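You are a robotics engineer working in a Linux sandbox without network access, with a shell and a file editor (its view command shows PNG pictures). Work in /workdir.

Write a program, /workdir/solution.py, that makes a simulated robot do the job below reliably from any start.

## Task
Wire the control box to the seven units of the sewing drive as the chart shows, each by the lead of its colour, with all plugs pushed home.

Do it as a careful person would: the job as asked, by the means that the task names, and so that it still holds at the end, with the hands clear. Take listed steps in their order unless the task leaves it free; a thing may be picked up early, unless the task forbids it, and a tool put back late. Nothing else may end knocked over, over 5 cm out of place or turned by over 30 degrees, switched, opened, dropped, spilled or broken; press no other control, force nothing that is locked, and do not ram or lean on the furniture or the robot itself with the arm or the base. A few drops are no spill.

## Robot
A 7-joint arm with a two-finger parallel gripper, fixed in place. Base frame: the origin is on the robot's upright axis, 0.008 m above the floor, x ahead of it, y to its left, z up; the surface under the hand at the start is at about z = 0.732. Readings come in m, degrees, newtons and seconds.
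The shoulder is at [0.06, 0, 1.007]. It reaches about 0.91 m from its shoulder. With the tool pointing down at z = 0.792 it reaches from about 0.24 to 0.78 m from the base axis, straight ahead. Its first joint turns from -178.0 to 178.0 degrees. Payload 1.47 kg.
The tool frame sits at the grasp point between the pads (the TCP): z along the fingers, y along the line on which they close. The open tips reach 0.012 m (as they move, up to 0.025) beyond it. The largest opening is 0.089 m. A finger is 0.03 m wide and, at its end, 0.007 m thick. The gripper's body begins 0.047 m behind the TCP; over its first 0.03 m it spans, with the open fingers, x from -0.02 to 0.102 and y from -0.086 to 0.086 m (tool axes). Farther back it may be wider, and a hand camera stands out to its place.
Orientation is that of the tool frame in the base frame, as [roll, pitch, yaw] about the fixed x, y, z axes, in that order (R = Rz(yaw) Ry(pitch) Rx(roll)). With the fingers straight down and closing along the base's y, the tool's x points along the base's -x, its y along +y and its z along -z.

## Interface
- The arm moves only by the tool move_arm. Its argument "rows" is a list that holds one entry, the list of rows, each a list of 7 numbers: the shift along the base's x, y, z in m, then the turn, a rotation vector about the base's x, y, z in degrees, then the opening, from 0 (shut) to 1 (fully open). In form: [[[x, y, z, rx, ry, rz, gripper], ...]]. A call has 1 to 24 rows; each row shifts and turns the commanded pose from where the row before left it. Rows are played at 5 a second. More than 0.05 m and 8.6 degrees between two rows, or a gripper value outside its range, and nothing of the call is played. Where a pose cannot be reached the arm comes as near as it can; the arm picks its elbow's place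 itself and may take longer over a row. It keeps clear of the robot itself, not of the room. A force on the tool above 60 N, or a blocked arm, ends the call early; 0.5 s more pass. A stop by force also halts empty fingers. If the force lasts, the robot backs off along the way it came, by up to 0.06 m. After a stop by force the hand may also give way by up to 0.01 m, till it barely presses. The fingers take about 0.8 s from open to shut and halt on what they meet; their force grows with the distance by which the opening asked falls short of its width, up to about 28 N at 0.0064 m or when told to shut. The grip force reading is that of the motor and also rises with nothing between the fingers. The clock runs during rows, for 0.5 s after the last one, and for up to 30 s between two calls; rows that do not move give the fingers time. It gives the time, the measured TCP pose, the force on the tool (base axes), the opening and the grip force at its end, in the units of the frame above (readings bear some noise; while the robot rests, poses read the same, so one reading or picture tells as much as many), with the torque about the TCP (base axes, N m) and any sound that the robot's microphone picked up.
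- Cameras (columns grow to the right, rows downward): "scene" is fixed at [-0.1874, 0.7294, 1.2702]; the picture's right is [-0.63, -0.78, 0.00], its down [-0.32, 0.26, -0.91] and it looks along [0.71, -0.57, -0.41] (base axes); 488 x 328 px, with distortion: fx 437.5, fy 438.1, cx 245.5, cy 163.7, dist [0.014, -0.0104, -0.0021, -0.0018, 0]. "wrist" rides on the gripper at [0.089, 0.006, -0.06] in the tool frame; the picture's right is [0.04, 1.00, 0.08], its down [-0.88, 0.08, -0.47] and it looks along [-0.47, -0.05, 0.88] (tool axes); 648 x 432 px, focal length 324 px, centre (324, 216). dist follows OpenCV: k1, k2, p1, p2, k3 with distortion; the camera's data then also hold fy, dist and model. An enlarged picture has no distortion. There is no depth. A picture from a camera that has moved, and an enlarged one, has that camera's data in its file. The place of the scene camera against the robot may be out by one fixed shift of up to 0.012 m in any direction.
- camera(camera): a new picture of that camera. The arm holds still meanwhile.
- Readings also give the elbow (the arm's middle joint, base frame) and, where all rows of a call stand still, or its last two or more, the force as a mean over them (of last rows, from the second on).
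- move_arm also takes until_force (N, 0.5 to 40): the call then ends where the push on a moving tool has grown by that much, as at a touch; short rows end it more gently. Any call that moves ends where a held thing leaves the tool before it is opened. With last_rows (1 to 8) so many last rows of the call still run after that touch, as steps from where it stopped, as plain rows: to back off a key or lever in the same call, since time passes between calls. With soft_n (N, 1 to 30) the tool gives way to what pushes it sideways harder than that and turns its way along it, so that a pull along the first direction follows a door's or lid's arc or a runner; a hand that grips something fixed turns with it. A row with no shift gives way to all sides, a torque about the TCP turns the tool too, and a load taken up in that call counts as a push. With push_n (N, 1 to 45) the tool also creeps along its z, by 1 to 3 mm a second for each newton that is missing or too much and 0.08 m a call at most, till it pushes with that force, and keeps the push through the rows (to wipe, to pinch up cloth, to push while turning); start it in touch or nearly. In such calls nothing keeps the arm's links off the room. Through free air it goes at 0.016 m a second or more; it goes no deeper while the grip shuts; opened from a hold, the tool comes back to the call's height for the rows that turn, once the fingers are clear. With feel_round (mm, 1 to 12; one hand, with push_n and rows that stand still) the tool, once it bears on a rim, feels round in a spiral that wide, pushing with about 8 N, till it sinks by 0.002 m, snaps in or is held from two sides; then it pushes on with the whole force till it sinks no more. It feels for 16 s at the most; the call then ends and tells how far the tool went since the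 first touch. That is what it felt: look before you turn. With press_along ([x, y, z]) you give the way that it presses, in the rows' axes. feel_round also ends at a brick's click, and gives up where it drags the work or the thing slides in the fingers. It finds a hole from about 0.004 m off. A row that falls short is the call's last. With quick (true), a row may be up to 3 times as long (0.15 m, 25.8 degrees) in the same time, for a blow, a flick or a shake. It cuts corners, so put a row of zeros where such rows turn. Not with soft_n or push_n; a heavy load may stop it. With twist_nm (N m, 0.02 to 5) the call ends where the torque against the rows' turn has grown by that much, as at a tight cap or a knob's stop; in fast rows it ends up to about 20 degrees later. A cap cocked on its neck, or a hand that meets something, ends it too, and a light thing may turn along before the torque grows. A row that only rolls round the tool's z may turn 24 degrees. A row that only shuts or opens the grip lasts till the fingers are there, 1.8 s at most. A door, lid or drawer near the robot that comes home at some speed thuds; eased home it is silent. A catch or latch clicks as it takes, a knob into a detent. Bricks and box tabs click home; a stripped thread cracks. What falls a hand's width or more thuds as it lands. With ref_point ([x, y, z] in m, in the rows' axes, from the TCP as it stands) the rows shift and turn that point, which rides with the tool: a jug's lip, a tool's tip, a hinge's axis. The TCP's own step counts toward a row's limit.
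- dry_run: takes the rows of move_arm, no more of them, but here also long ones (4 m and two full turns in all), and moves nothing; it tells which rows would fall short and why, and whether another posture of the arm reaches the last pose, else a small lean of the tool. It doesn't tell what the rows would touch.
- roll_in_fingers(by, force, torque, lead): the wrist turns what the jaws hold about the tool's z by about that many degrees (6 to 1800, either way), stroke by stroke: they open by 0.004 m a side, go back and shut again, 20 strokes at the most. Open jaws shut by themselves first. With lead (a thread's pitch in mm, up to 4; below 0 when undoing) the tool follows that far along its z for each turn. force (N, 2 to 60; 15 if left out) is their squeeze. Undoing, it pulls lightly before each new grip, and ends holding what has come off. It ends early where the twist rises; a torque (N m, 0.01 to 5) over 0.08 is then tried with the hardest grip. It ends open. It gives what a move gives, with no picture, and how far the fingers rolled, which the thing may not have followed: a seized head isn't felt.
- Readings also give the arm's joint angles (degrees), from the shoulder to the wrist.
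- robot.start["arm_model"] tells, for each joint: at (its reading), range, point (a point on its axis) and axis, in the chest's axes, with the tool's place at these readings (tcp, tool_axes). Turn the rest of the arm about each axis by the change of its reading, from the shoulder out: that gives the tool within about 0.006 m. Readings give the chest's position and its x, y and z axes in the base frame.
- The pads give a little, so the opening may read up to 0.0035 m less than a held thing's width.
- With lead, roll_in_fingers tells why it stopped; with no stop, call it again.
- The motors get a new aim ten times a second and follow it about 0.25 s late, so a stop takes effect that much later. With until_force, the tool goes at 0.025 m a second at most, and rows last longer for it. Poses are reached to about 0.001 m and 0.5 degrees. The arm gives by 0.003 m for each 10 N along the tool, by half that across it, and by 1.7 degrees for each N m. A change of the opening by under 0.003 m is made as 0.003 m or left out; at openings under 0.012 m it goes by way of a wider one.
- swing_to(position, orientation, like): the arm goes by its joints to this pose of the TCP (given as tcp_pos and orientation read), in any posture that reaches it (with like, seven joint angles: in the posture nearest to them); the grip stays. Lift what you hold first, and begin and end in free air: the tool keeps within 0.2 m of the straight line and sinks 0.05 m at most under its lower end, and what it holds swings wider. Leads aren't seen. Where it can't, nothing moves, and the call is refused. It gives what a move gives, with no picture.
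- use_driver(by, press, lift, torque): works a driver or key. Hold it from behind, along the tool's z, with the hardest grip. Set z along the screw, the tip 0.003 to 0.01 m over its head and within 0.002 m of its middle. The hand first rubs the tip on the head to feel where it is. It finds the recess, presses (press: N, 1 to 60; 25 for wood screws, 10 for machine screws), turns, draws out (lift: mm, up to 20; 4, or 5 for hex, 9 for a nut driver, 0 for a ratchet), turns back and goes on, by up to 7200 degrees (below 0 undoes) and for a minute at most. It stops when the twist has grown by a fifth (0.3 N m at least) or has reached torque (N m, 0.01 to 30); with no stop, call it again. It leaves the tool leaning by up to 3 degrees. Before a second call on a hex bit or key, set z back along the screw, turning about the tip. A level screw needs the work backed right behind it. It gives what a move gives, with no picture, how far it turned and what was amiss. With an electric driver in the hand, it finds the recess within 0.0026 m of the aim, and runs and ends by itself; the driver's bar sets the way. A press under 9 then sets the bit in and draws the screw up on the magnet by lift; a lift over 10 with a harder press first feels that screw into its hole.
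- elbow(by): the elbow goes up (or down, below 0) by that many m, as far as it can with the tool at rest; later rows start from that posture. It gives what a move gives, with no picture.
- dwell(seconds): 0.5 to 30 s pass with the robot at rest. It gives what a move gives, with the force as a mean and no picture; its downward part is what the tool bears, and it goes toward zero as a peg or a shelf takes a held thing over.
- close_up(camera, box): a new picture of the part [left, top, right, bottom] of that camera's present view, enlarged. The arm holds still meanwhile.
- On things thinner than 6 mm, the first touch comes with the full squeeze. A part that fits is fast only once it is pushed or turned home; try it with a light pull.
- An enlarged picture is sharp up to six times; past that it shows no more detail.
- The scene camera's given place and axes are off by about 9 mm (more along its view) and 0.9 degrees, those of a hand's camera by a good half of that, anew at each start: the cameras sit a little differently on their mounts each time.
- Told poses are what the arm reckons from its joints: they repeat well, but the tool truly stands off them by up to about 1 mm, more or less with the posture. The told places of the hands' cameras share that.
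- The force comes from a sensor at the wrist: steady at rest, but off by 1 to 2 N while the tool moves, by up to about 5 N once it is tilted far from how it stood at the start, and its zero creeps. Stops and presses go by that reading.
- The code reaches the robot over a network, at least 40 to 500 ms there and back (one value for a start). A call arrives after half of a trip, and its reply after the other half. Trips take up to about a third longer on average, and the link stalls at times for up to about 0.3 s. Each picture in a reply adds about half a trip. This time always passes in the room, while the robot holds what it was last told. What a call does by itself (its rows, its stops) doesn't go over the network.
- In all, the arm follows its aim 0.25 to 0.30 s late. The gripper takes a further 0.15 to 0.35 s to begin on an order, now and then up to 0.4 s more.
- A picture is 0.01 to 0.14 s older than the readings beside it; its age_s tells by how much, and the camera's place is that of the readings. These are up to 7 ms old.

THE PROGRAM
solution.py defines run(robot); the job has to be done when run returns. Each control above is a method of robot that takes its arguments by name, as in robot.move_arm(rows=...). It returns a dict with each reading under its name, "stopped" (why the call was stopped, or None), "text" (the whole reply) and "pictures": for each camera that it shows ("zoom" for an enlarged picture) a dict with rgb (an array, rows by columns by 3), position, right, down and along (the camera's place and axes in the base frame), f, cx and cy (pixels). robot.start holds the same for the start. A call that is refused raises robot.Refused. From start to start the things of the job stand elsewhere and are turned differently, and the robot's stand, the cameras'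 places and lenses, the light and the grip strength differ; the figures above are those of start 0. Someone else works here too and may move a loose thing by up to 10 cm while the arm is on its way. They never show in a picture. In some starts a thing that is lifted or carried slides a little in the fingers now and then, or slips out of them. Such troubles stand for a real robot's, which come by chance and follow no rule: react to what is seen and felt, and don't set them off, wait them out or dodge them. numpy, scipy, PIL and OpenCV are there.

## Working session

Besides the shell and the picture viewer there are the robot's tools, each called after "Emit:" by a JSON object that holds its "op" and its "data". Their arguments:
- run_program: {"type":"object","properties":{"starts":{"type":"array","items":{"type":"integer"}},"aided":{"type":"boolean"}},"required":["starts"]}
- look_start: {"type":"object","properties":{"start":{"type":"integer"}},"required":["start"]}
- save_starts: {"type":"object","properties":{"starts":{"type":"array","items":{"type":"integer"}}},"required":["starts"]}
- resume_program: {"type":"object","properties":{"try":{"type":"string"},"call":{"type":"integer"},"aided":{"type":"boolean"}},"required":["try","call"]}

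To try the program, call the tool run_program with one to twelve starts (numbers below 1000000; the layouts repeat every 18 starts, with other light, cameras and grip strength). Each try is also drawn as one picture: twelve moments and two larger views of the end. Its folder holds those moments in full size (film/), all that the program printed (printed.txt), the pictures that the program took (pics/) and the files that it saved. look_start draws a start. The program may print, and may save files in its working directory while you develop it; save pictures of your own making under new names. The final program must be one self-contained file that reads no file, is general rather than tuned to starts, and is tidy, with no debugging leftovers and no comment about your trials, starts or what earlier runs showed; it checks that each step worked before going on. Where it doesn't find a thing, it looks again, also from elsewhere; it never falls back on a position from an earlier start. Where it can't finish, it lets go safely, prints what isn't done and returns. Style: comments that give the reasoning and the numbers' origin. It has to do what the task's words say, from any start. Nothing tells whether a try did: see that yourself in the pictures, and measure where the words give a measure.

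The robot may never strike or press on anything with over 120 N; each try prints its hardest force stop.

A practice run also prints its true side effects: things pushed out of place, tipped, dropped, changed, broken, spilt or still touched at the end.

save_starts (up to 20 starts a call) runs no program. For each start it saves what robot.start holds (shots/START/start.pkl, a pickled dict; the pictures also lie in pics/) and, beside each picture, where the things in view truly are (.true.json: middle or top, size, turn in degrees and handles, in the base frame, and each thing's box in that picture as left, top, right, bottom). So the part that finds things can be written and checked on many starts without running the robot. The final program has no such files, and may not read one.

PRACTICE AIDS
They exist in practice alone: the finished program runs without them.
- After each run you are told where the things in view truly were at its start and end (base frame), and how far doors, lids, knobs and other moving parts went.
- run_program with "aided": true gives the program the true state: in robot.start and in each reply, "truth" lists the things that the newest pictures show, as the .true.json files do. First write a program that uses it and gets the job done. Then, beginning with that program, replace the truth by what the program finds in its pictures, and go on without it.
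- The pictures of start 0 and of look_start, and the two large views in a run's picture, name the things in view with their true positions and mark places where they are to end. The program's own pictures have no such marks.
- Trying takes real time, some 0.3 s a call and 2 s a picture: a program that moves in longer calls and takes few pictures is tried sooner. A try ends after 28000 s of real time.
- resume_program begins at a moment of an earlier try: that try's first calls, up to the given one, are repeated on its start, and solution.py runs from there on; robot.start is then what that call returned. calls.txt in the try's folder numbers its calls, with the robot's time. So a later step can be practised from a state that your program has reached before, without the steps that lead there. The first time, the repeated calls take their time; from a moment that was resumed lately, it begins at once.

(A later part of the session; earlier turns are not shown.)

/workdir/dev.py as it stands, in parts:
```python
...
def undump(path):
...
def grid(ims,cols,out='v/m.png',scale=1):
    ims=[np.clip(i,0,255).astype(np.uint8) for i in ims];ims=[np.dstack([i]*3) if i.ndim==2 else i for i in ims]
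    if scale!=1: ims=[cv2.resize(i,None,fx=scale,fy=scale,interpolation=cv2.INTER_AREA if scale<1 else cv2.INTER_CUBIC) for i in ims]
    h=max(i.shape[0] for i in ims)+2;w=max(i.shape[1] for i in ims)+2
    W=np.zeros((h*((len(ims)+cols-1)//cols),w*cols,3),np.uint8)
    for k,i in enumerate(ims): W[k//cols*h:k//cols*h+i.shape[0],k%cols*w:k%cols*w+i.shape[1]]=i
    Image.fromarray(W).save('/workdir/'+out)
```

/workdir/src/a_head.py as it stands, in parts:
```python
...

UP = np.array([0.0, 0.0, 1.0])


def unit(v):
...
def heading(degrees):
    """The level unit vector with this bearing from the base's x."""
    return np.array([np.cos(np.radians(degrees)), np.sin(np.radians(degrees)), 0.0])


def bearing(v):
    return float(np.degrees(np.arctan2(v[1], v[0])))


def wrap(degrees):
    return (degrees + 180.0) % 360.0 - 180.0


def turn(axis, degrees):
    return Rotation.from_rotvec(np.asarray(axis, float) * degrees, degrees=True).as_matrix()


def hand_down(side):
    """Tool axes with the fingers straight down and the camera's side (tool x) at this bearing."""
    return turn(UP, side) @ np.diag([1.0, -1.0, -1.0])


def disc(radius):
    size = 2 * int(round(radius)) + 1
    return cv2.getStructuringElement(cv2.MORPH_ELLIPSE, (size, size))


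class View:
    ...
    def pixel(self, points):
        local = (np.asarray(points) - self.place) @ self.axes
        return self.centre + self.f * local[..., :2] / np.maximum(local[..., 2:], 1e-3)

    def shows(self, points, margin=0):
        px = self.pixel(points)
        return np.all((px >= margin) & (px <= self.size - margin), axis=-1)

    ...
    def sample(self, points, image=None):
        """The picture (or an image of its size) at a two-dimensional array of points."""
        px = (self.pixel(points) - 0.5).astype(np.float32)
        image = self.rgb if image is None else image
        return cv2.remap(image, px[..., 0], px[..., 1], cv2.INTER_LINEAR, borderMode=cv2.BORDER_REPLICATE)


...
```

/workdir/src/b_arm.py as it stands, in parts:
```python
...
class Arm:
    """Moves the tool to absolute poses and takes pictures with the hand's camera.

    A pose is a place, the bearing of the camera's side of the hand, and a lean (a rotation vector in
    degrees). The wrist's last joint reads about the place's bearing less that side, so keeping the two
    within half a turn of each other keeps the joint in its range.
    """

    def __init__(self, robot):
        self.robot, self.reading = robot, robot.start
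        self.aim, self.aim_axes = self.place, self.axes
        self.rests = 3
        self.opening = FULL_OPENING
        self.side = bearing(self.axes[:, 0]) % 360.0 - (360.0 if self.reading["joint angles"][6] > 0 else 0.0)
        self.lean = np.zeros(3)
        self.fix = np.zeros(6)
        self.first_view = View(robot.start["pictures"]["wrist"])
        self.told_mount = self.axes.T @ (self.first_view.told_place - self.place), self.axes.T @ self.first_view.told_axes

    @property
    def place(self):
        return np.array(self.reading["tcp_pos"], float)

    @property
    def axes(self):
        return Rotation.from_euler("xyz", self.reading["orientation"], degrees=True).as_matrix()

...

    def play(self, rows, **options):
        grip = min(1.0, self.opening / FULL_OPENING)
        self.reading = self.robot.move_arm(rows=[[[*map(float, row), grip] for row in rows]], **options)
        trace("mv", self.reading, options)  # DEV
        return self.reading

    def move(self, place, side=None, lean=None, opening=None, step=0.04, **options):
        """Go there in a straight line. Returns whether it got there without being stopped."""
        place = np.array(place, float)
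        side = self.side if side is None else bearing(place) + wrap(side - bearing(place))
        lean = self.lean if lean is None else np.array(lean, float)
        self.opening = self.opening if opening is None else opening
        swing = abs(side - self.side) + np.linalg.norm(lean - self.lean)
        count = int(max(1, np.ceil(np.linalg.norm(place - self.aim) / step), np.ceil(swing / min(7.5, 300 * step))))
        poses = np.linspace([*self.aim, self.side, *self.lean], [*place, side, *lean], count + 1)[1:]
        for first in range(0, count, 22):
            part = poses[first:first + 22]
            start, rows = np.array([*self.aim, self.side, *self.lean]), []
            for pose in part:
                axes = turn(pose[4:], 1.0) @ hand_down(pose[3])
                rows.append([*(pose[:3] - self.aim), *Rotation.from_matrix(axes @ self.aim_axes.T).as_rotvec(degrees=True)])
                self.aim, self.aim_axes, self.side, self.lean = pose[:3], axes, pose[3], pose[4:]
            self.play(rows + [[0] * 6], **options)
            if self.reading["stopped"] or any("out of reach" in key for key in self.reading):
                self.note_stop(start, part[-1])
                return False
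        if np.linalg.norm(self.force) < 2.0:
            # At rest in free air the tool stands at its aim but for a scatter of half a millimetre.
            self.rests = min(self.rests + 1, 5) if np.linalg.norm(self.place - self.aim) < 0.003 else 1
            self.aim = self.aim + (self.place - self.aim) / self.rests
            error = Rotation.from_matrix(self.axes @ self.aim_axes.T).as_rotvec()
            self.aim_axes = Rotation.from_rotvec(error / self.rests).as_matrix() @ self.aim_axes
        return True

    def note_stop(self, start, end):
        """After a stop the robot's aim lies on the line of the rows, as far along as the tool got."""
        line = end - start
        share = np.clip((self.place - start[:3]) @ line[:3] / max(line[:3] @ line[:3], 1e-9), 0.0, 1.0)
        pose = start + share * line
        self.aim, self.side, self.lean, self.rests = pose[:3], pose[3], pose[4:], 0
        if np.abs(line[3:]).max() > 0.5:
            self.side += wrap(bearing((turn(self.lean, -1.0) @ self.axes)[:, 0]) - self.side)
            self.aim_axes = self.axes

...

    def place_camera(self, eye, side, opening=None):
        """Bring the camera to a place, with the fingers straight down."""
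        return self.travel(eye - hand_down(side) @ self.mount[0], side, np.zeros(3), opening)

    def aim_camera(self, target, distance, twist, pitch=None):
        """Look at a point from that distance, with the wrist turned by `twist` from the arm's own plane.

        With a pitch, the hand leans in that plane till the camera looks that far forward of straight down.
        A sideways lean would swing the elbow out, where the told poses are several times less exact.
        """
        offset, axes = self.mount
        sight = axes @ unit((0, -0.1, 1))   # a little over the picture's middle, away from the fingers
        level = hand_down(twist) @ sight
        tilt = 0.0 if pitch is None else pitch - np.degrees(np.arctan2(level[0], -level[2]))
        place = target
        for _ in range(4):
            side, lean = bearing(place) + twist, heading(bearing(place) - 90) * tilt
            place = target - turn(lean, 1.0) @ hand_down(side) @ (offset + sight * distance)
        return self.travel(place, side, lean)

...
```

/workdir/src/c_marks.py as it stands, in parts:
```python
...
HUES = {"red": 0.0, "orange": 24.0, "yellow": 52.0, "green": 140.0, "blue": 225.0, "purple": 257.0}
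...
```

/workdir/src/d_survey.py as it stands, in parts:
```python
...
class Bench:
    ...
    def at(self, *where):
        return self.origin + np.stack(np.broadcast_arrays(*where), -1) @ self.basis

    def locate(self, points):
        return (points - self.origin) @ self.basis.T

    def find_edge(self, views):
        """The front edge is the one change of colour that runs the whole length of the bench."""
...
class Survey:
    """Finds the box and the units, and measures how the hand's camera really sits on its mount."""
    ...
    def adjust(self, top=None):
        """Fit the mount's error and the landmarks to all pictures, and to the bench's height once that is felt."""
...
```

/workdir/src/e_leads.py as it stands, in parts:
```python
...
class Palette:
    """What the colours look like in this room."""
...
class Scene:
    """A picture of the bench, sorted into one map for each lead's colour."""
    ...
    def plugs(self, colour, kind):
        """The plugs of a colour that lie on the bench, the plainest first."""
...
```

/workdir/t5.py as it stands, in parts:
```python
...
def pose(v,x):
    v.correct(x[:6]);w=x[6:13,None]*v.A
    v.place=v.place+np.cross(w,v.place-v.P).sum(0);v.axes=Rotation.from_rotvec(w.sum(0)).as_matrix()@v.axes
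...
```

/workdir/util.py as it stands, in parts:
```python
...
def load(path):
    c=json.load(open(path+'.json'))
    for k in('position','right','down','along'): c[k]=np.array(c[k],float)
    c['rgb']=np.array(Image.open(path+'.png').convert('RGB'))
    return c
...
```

```bash
cd /workdir && cat > t15.py <<'E'
exec(open('dev.py').read())
for s in range(18):
    V,b,fix,P,C=undump(f'data/{s}/over.pkl')
    loc=b.locate(np.zeros(3))
    r=[np.linalg.norm(b.at(l,.019,0)[:2]) for l in (.375,.27,0,-.34,-.42)]
    rp=sorted(np.linalg.norm(t['centre'][:2]) for t in P)
    print(s,'facing %.0f'%b.facing,'base at',loc[:2].round(3),'z',b.origin[2].round(3),np.round(r,3),'plugs',np.round([rp[0],rp[-1]],2))
E
python t15.py; python - <<'E'
import pickle
S=pickle.load(open('/workdir/shots/0/start.pkl','rb'));print(S['arm_model'])
E
grep 'out of reach' runs/017_start12/log.txt | head -1
```

```text
0 facing 3 base at [-0.068  0.597] z 0.73 [0.728 0.669 0.582 0.639 0.677] plugs [0.35 0.74]
1 facing -6 base at [-0.323  0.568] z 0.735 [0.889 0.809 0.638 0.55  0.558] plugs [0.32 0.77]
2 facing -5 base at [-0.07  0.66] z 0.744 [0.78  0.725 0.645 0.696 0.731] plugs [0.41 0.68]
3 facing -1 base at [-0.164  0.618] z 0.737 [0.806 0.74  0.621 0.624 0.651] plugs [0.37 0.7 ]
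4 facing 38 base at [-0.027  0.632] z 0.739 [0.733 0.681 0.614 0.688 0.728] plugs [0.37 0.66]
5 facing -3 base at [-0.171  0.587] z 0.734 [0.788 0.719 0.593 0.593 0.62 ] plugs [0.36 0.69]
6 facing 39 base at [0.023 0.69 ] z 0.739 [0.758 0.715 0.671 0.763 0.804] plugs [0.4 0.7]
7 facing 3 base at [-0.143  0.637] z 0.737 [0.807 0.744 0.635 0.649 0.677] plugs [0.41 0.69]
8 facing 49 base at [-0.044  0.659] z 0.74 [0.765 0.713 0.642 0.706 0.743] plugs [0.38 0.71]
9 facing -3 base at [-0.087  0.593] z 0.743 [0.737 0.676 0.581 0.627 0.664] plugs [0.38 0.61]
10 facing 42 base at [0.002 0.682] z 0.742 [0.761 0.715 0.663 0.746 0.786] plugs [0.41 0.71]
11 facing 50 base at [-0.106  0.617] z 0.747 [0.767 0.706 0.607 0.642 0.675] plugs [0.34 0.66]
12 facing 41 base at [-0.11   0.679] z 0.736 [0.819 0.762 0.669 0.699 0.729] plugs [0.41 0.75]
13 facing 45 base at [-0.077  0.68 ] z 0.744 [0.801 0.747 0.666 0.711 0.745] plugs [0.39 0.74]
14 facing 46 base at [0.061 0.619] z 0.738 [0.677 0.635 0.603 0.722 0.769] plugs [0.38 0.71]
15 facing 2 base at [-0.098  0.564] z 0.743 [0.722 0.658 0.554 0.597 0.634] plugs [0.33 0.62]
16 facing -5 base at [-0.056  0.67 ] z 0.75 [0.781 0.728 0.653 0.71  0.746] plugs [0.41 0.71]
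17 facing -39 base at [-0.076  0.593] z 0.733 [0.73  0.67  0.579 0.632 0.669] plugs [0.36 0.64]
{'at': [74.11, -49.02, -45.31, 126.5, -32.46, 92.1, -140.8], 'range': [[-175.0, 175.0], [-116.0, 118.0], [-175.0, 175.0], [-3.0, 181.0], [-175.0, 175.0], [-95.0, 178.0], [-175.0, 175.0]], 'point': [[0.06, 0.0, 0.0], [0.06, 0.0, 0.0], [-0.0006, -0.2127, 0.1922], [0.042, -0.1997, 0.22], [0.3316, -0.017, 0.2979], [0.3316, -0.017, 0.2979], [0.3904, 0.0311, 0.2009]], 'axis': [[0.0, 0.0, 1.0], [-0.9618, 0.2738, 0.0], [-0.2067, -0.726, 0.6559], [-0.5487, 0.641, 0.5367], [0.7741, 0.632, 0.0366], [-0.6324, 0.7747, 0.0004], [-0.0003, 0.0002, -1.0]], 'slides': [False, False, False, False, False, False, False], 'tcp': [0.3904, 0.0311, 0.0511], 'tool_axes': [[-1.0, -0.0005, 0.0003], [-0.0005, 1.0, 0.0002], [-0.0003, 0.0002, -1.0]]}
    mv 15.5 [0.4087, 0.5928, 1.0094] [177.7, -1.6, 131.9] F [0.7, -0.5, -0.5] w 0.0888 [62, 58, -14, 22, 13, 98, -75]   {'out of reach, approached as far as the arm can': 'row 17 (row 17: the arm is stretched; short by 0.009 m and 3.0 degrees)'}
```

```bash
cd /workdir && ls shots | tr '\n' ' '; ls shots/1 shots/1/pics; python - <<'E'
import json,glob
for s in sorted(int(x.split('/')[1]) for x in glob.glob('shots/*')):
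    T=[]
    for f in glob.glob(f'shots/{s}/pics/*.true.json')+glob.glob(f'shots/{s}/*.true.json'):
        d=json.load(open(f));T+=d if isinstance(d,list) else d.get('things',[])
    print(s,sorted({(t['name'],tuple(round(x,2) for x in t.get('centre',t.get('middle',[0,0]))[:2])) for t in T if 'plug' not in t['name'] and ('lead' not in t['name'] or 'blue' in t['name'])}))
E
```

```text
0 1 10 11 12 13 14 15 16 17 18 2 3 36 4 5 6 7 8 9 shots/1:
pics
start.pkl

shots/1/pics:
000_scene.json
000_scene.png
000_scene.true.json
000_wrist.json
000_wrist.png
000_wrist.true.json
0 [('blue lead', (0.55, 0.27))]
1 [('blue lead', (0.41, 0.35))]
2 [('blue lead', (0.51, 0.14))]
3 [('blue lead', (0.42, 0.17))]
4 [('blue lead', (0.32, 0.45))]
5 [('blue lead', (0.42, 0.23))]
6 [('blue lead', (0.41, 0.38))]
7 [('blue lead', (0.5, 0.2))]
8 [('blue lead', (0.24, 0.48))]
9 [('blue lead', (0.43, 0.11))]
10 [('blue lead', (0.32, 0.51))]
11 [('blue lead', (0.21, 0.51))]
12 [('blue lead', (0.2, 0.53))]
13 [('blue lead', (0.21, 0.51))]
14 [('blue lead', (0.27, 0.34))]
15 [('blue lead', (0.38, 0.24))]
16 [('blue lead', (0.52, 0.16))]
17 [('blue lead', (0.39, -0.19))]
18 [('blue lead', (0.55, 0.27))]
36 [('blue lead', (0.55, 0.27))]
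```

```bash
cd /workdir
python - <<'E'
s=open('/workdir/src/a_head.py').read()
s=s.replace('''def hand_down(side):
    """Tool axes with the fingers straight down and the camera's side (tool x) at this bearing."""
    return turn(UP, side) @ np.diag([1.0, -1.0, -1.0])
''','''def hand_axes(side, lean=UPRIGHT):
    """Tool axes with the camera's side (tool x) at this bearing and the fingers down, but for a lean.

    The lean is a rotation vector in degrees, in axes that are turned to that bearing.
    """
    return turn(UP, side) @ turn(lean, 1.0) @ np.diag([1.0, -1.0, -1.0])


def leaning(pitch, roll=0.0):
    """The lean that points the fingers toward the camera's side by `pitch`, then to the left of that by `roll`."""
    return Rotation.from_euler("yx", [-pitch, roll], degrees=True).as_rotvec(degrees=True)
''')
s=s.replace("UP = np.array([0.0, 0.0, 1.0])\n","UP = np.array([0.0, 0.0, 1.0])\nUPRIGHT = np.zeros(3)\n")
open('/workdir/src/a_head.py','w').write(s)
s=open('/workdir/src/b_arm.py').read()
s=s.replace("axes = turn(pose[4:], 1.0) @ hand_down(pose[3])","axes = hand_axes(pose[3], pose[4:])")
s=s.replace("self.side += wrap(bearing((turn(self.lean, -1.0) @ self.axes)[:, 0]) - self.side)","self.side += wrap(bearing((self.axes @ hand_axes(0, self.lean).T)[:, 0]) - self.side)")
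old=s[s.index("    def place_camera"):s.index("    def aim_camera")]
s=s.replace(old,'')
s=s.replace("level = hand_down(twist) @ sight","level = hand_axes(twist) @ sight")
s=s.replace("""            side, lean = bearing(place) + twist, heading(bearing(place) - 90) * tilt
            place = target - turn(lean, 1.0) @ hand_down(side) @ (offset + sight * distance)
""","""            side = bearing(place) + twist
            place = target - hand_axes(side, lean) @ (offset + sight * distance)
""")
s=s.replace("        place = target\n","        place, lean = target, heading(-90 - twist) * tilt\n")
s=s.replace("self.lean = np.zeros(3)","self.lean = UPRIGHT")
s=s.replace('''a lean (a rotation vector in
    degrees). The wrist's''','''a lean (see hand_axes).
    The wrist's''')
s=s.replace('''self.first_view.told_axes

''','''self.first_view.told_axes
        model = robot.start["arm_model"]
        _, shoulder, _, elbow, wrist = np.array(model["point"][:5])
        self.shoulder = shoulder + robot.start["chest position"]
        self.span = np.linalg.norm(elbow - shoulder) + np.linalg.norm(wrist - elbow)
        hand = np.array(model["tool_axes"]) @ (model["tcp"] - wrist)
        self.hand_aside, self.hand_length = np.hypot(*hand[:2]), hand[2]

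''',1)
s=s.replace('''    def play(self''','''    def spare_reach(self, place, axes):
        """How far the arm is from fully stretched at this pose. The wrist's crank can point at the shoulder."""
        x, y, z = axes.T @ (place - self.shoulder)
        return self.span - np.hypot(np.hypot(x, y) - self.hand_aside, z - self.hand_length)

    def play(self''')
open('/workdir/src/b_arm.py','w').write(s)
E
cat > t16.py <<'E'
exec(open('dev.py').read())
class R: start=pickle.load(open('shots/1/start.pkl','rb'))
arm=Arm(R);print(arm.span,arm.hand_aside,arm.hand_length,arm.shoulder)
def tcp(sock,facing,pitch,roll,yaw=0):
    A=hand_axes(0,leaning(pitch))
    # front corner 4 mm behind shoulder, lowest corner 5.5 mm under the axis
    c=np.array([[x,0,.0249] for x in(-.015,.015)])@A.T
    t=np.array([-.004-c[:,0].max(),0,-.0055-c[:,2].min()])
    sh=-A.T@t
    B=hand_axes(facing+yaw,leaning(pitch,roll));return sock-B@sh,B
for s,l in ((1,.375),(1,.27),(12,.375),(7,.375),(3,.375),(6,-.42),(13,.375),(5,.375),(2,.375)):
    V,b,fix,P,C=undump(f'data/{s}/over.pkl');so=b.at(l,0,.043)
    print(s,l,[(p,round(arm.spare_reach(*tcp(so,b.facing,p,0))*1e3)) for p in (0,10,20,30,40,50,60,70,80)],[(r,round(arm.spare_reach(*tcp(so,b.facing,0,r*np.sign(l)))*1e3)) for r in (10,20,30,40,50)])
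    if (s,l)==(1,.375):
        for r,y in ((5,0),(10,0),(15,0),(0,5),(0,10),(5,5),(4,4),(3,6)): print('  ',r,y,[(p,round(arm.spare_reach(*tcp(so,b.facing,p,r,y))*1e3)) for p in (40,50,60,70,80)])
E
python t16.py
```

```text
0.648866497542065 0.07594166053981243 0.24681962999999998 [ 0.06   -0.0001  1.0071]
1 0.375 [(0, -124), (10, -97), (20, -74), (30, -55), (40, -41), (50, -31), (60, -26), (70, -26), (80, -31)] [(10, -87), (20, -53), (30, -24), (40, -2), (50, 15)]
   5 0 [(40, -26), (50, -18), (60, -16), (70, -19), (80, -27)]
   10 0 [(40, -12), (50, -6), (60, -6), (70, -12), (80, -23)]
   15 0 [(40, 1), (50, 5), (60, 3), (70, -6), (80, -20)]
   0 5 [(40, -27), (50, -15), (60, -9), (70, -8), (80, -13)]
   0 10 [(40, -15), (50, -2), (60, 6), (70, 8), (80, 4)]
   5 5 [(40, -14), (50, -4), (60, 0), (70, -2), (80, -9)]
   4 4 [(40, -19), (50, -9), (60, -5), (70, -6), (80, -13)]
   3 6 [(40, -17), (50, -6), (60, 0), (70, -1), (80, -7)]
1 0.27 [(0, -41), (10, -11), (20, 14), (30, 36), (40, 52), (50, 63), (60, 69), (70, 69), (80, 63)] [(10, -6), (20, 26), (30, 52), (40, 73), (50, 87)]
12 0.375 [(0, -84), (10, -49), (20, -18), (30, 9), (40, 29), (50, 44), (60, 52), (70, 54), (80, 50)] [(10, -55), (20, -29), (30, -7), (40, 10), (50, 22)]
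7 0.375 [(0, -41), (10, -7), (20, 23), (30, 48), (40, 68), (50, 81), (60, 89), (70, 90), (80, 85)] [(10, -10), (20, 18), (30, 41), (40, 59), (50, 71)]
3 0.375 [(0, -39), (10, -6), (20, 23), (30, 47), (40, 66), (50, 79), (60, 86), (70, 86), (80, 81)] [(10, -7), (20, 22), (30, 46), (40, 65), (50, 78)]
6 -0.42 [(0, -21), (10, 18), (20, 53), (30, 82), (40, 105), (50, 121), (60, 130), (70, 132), (80, 128)] [(10, 4), (20, 25), (30, 42), (40, 55), (50, 63)]
13 0.375 [(0, -69), (10, -33), (20, 0), (30, 27), (40, 49), (50, 65), (60, 73), (70, 76), (80, 72)] [(10, -40), (20, -15), (30, 6), (40, 22), (50, 34)]
5 0.375 [(0, -19), (10, 12), (20, 40), (30, 63), (40, 81), (50, 93), (60, 99), (70, 99), (80, 93)] [(10, 14), (20, 43), (30, 68), (40, 88), (50, 101)]
2 0.375 [(0, -5), (10, 32), (20, 65), (30, 93), (40, 115), (50, 130), (60, 138), (70, 140), (80, 136)] [(10, 22), (20, 46), (30, 66), (40, 81), (50, 91)]
```

```bash
cd /workdir && cat >> src/e_leads.py <<'E'


class Layout:
    """Where the leads lie: a map of the bench for each colour, at a millimetre a pixel."""

    HALF = 0.65

    def __init__(self, bench):
        self.bench = bench
        self.grid = bench.at(np.arange(-self.HALF, self.HALF, 0.001)[None], np.arange(0.0, bench.depth + 0.05, 0.001)[:, None], 0.003)
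        self.maps = {colour: np.zeros(self.grid.shape[:2], np.float32) for colour in (*HUES, "white")}
        self.detail = np.zeros(self.grid.shape[:2])

    def add(self, scene, newer=False):
        view = scene.view
        detail = view.shows(self.grid, 3) * (view.sample(self.grid, scene.hidden) < 0.5) / np.linalg.norm(self.grid - view.place, axis=2)
        better = detail > (0 if newer else self.detail)
        self.detail[better] = detail[better]
        for colour, layer in self.maps.items():
            seen = view.sample(self.grid, scene.maps[colour].astype(np.float32))
            if colour == "white":   # a white cord has darker bench on both sides, a patch of glare has not
                seen = 1.5 * cv2.morphologyEx(cv2.GaussianBlur(seen, (0, 0), 0.8), cv2.MORPH_TOPHAT, disc(8)) - 0.45
            layer[better] = np.clip(seen, 0, 1)[better]

    def cells(self, points):
        left, out, _ = np.moveaxis(self.bench.locate(points), -1, 0)
        return (np.clip(np.round(out * 1000), 0, self.grid.shape[0] - 1).astype(int),
                np.clip(np.round((left + self.HALF) * 1000), 0, self.grid.shape[1] - 1).astype(int))

    def taken(self, but=None):
        """Where anything lies, but for the lead of one colour."""
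        return (sum(layer for colour, layer in self.maps.items() if colour != but) > 0.5).astype(np.uint8)

    def room(self, but=None):
        """The distance from each place to the nearest lead."""
        return cv2.distanceTransform(1 - cv2.morphologyEx(self.taken(but), cv2.MORPH_OPEN, np.ones((2, 2))), cv2.DIST_L2, 3) * 0.001

    def follow(self, plug, length=0.4):
        """Points 5 mm apart along a plug's cord, each with its bearing toward the plug and whether it is seen."""
        layer = cv2.GaussianBlur(self.maps[plug.colour], (0, 0), 1.2)
        point, way = plug.middle - plug.ahead * (plug.length / 2 + 0.008), plug.pointing + 180
        turns, trail, blind = np.arange(-40, 41, 4), [], 0
        while len(trail) * 0.005 < length and blind < 6:
            ways = np.array([heading(way + t) for t in turns])
            ahead = layer[self.cells(point + ways[:, None] * np.linspace(0.004, 0.014 + 0.004 * blind, 6)[:, None])].mean(1)
            best = np.argmax(ahead - 0.003 * np.abs(turns))
            point, way = point + 0.005 * ways[best], way + turns[best]
            blind = 0 if layer[self.cells(point)] > 0.35 else blind + 1
            trail.append((point, way + 180, blind == 0))
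        return trail[:len(trail) - blind]
E
cat > t17.py <<'E'
exec(open('dev.py').read())
K=dict(blue='flat',purple='flat',green='jack',yellow='jack',red='barrel',white='barrel',orange='barrel')
RGB=dict(blue=(40,80,255),purple=(170,60,220),green=(0,200,0),yellow=(230,230,0),red=(255,0,0),white=(255,255,255),orange=(255,130,0))
ims=[]
for s in map(int,sys.argv[1:]):
    V,b,fix,P,C=undump(f'data/{s}/over.pkl');b.find_edge(V)
    pal=Palette(b,V);S=[Scene(v,b,pal) for v in V];t0=time.time()
    L=Layout(b)
    for sc in S: L.add(sc)
    print(s,b.depth,time.time()-t0)
    im=sum((L.maps[c]>.5)[...,None]*np.array(RGB[c]) for c in K).clip(0,255).astype(np.uint8)
    for c in K:
        F=sorted([p for sc in S for p in sc.plugs(c,K[c])],key=lambda p:-p.score)[:1]
        for p in F:
            for q,w,seen in L.follow(p):
                r,cc=L.cells(q);im[r-1:r+1,cc-1:cc+1]=(0,255,255) if seen else (255,0,255)
    ims.append(im[:,::-1][:,150:1100])
grid(ims,2)
E
python t17.py 0 1 4 5 11 16 2 15
```

```text
0 0.33200000000000013 0.48807454109191895
1 0.33500000000000013 0.39594388008117676
4 0.3310000000000001 0.41707682609558105
5 0.33400000000000013 0.42903804779052734
11 0.33500000000000013 0.4107639789581299
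16 0.33400000000000013 0.4503462314605713
2 0.33300000000000013 0.4077632427215576
15 0.33400000000000013 0.41907286643981934
```

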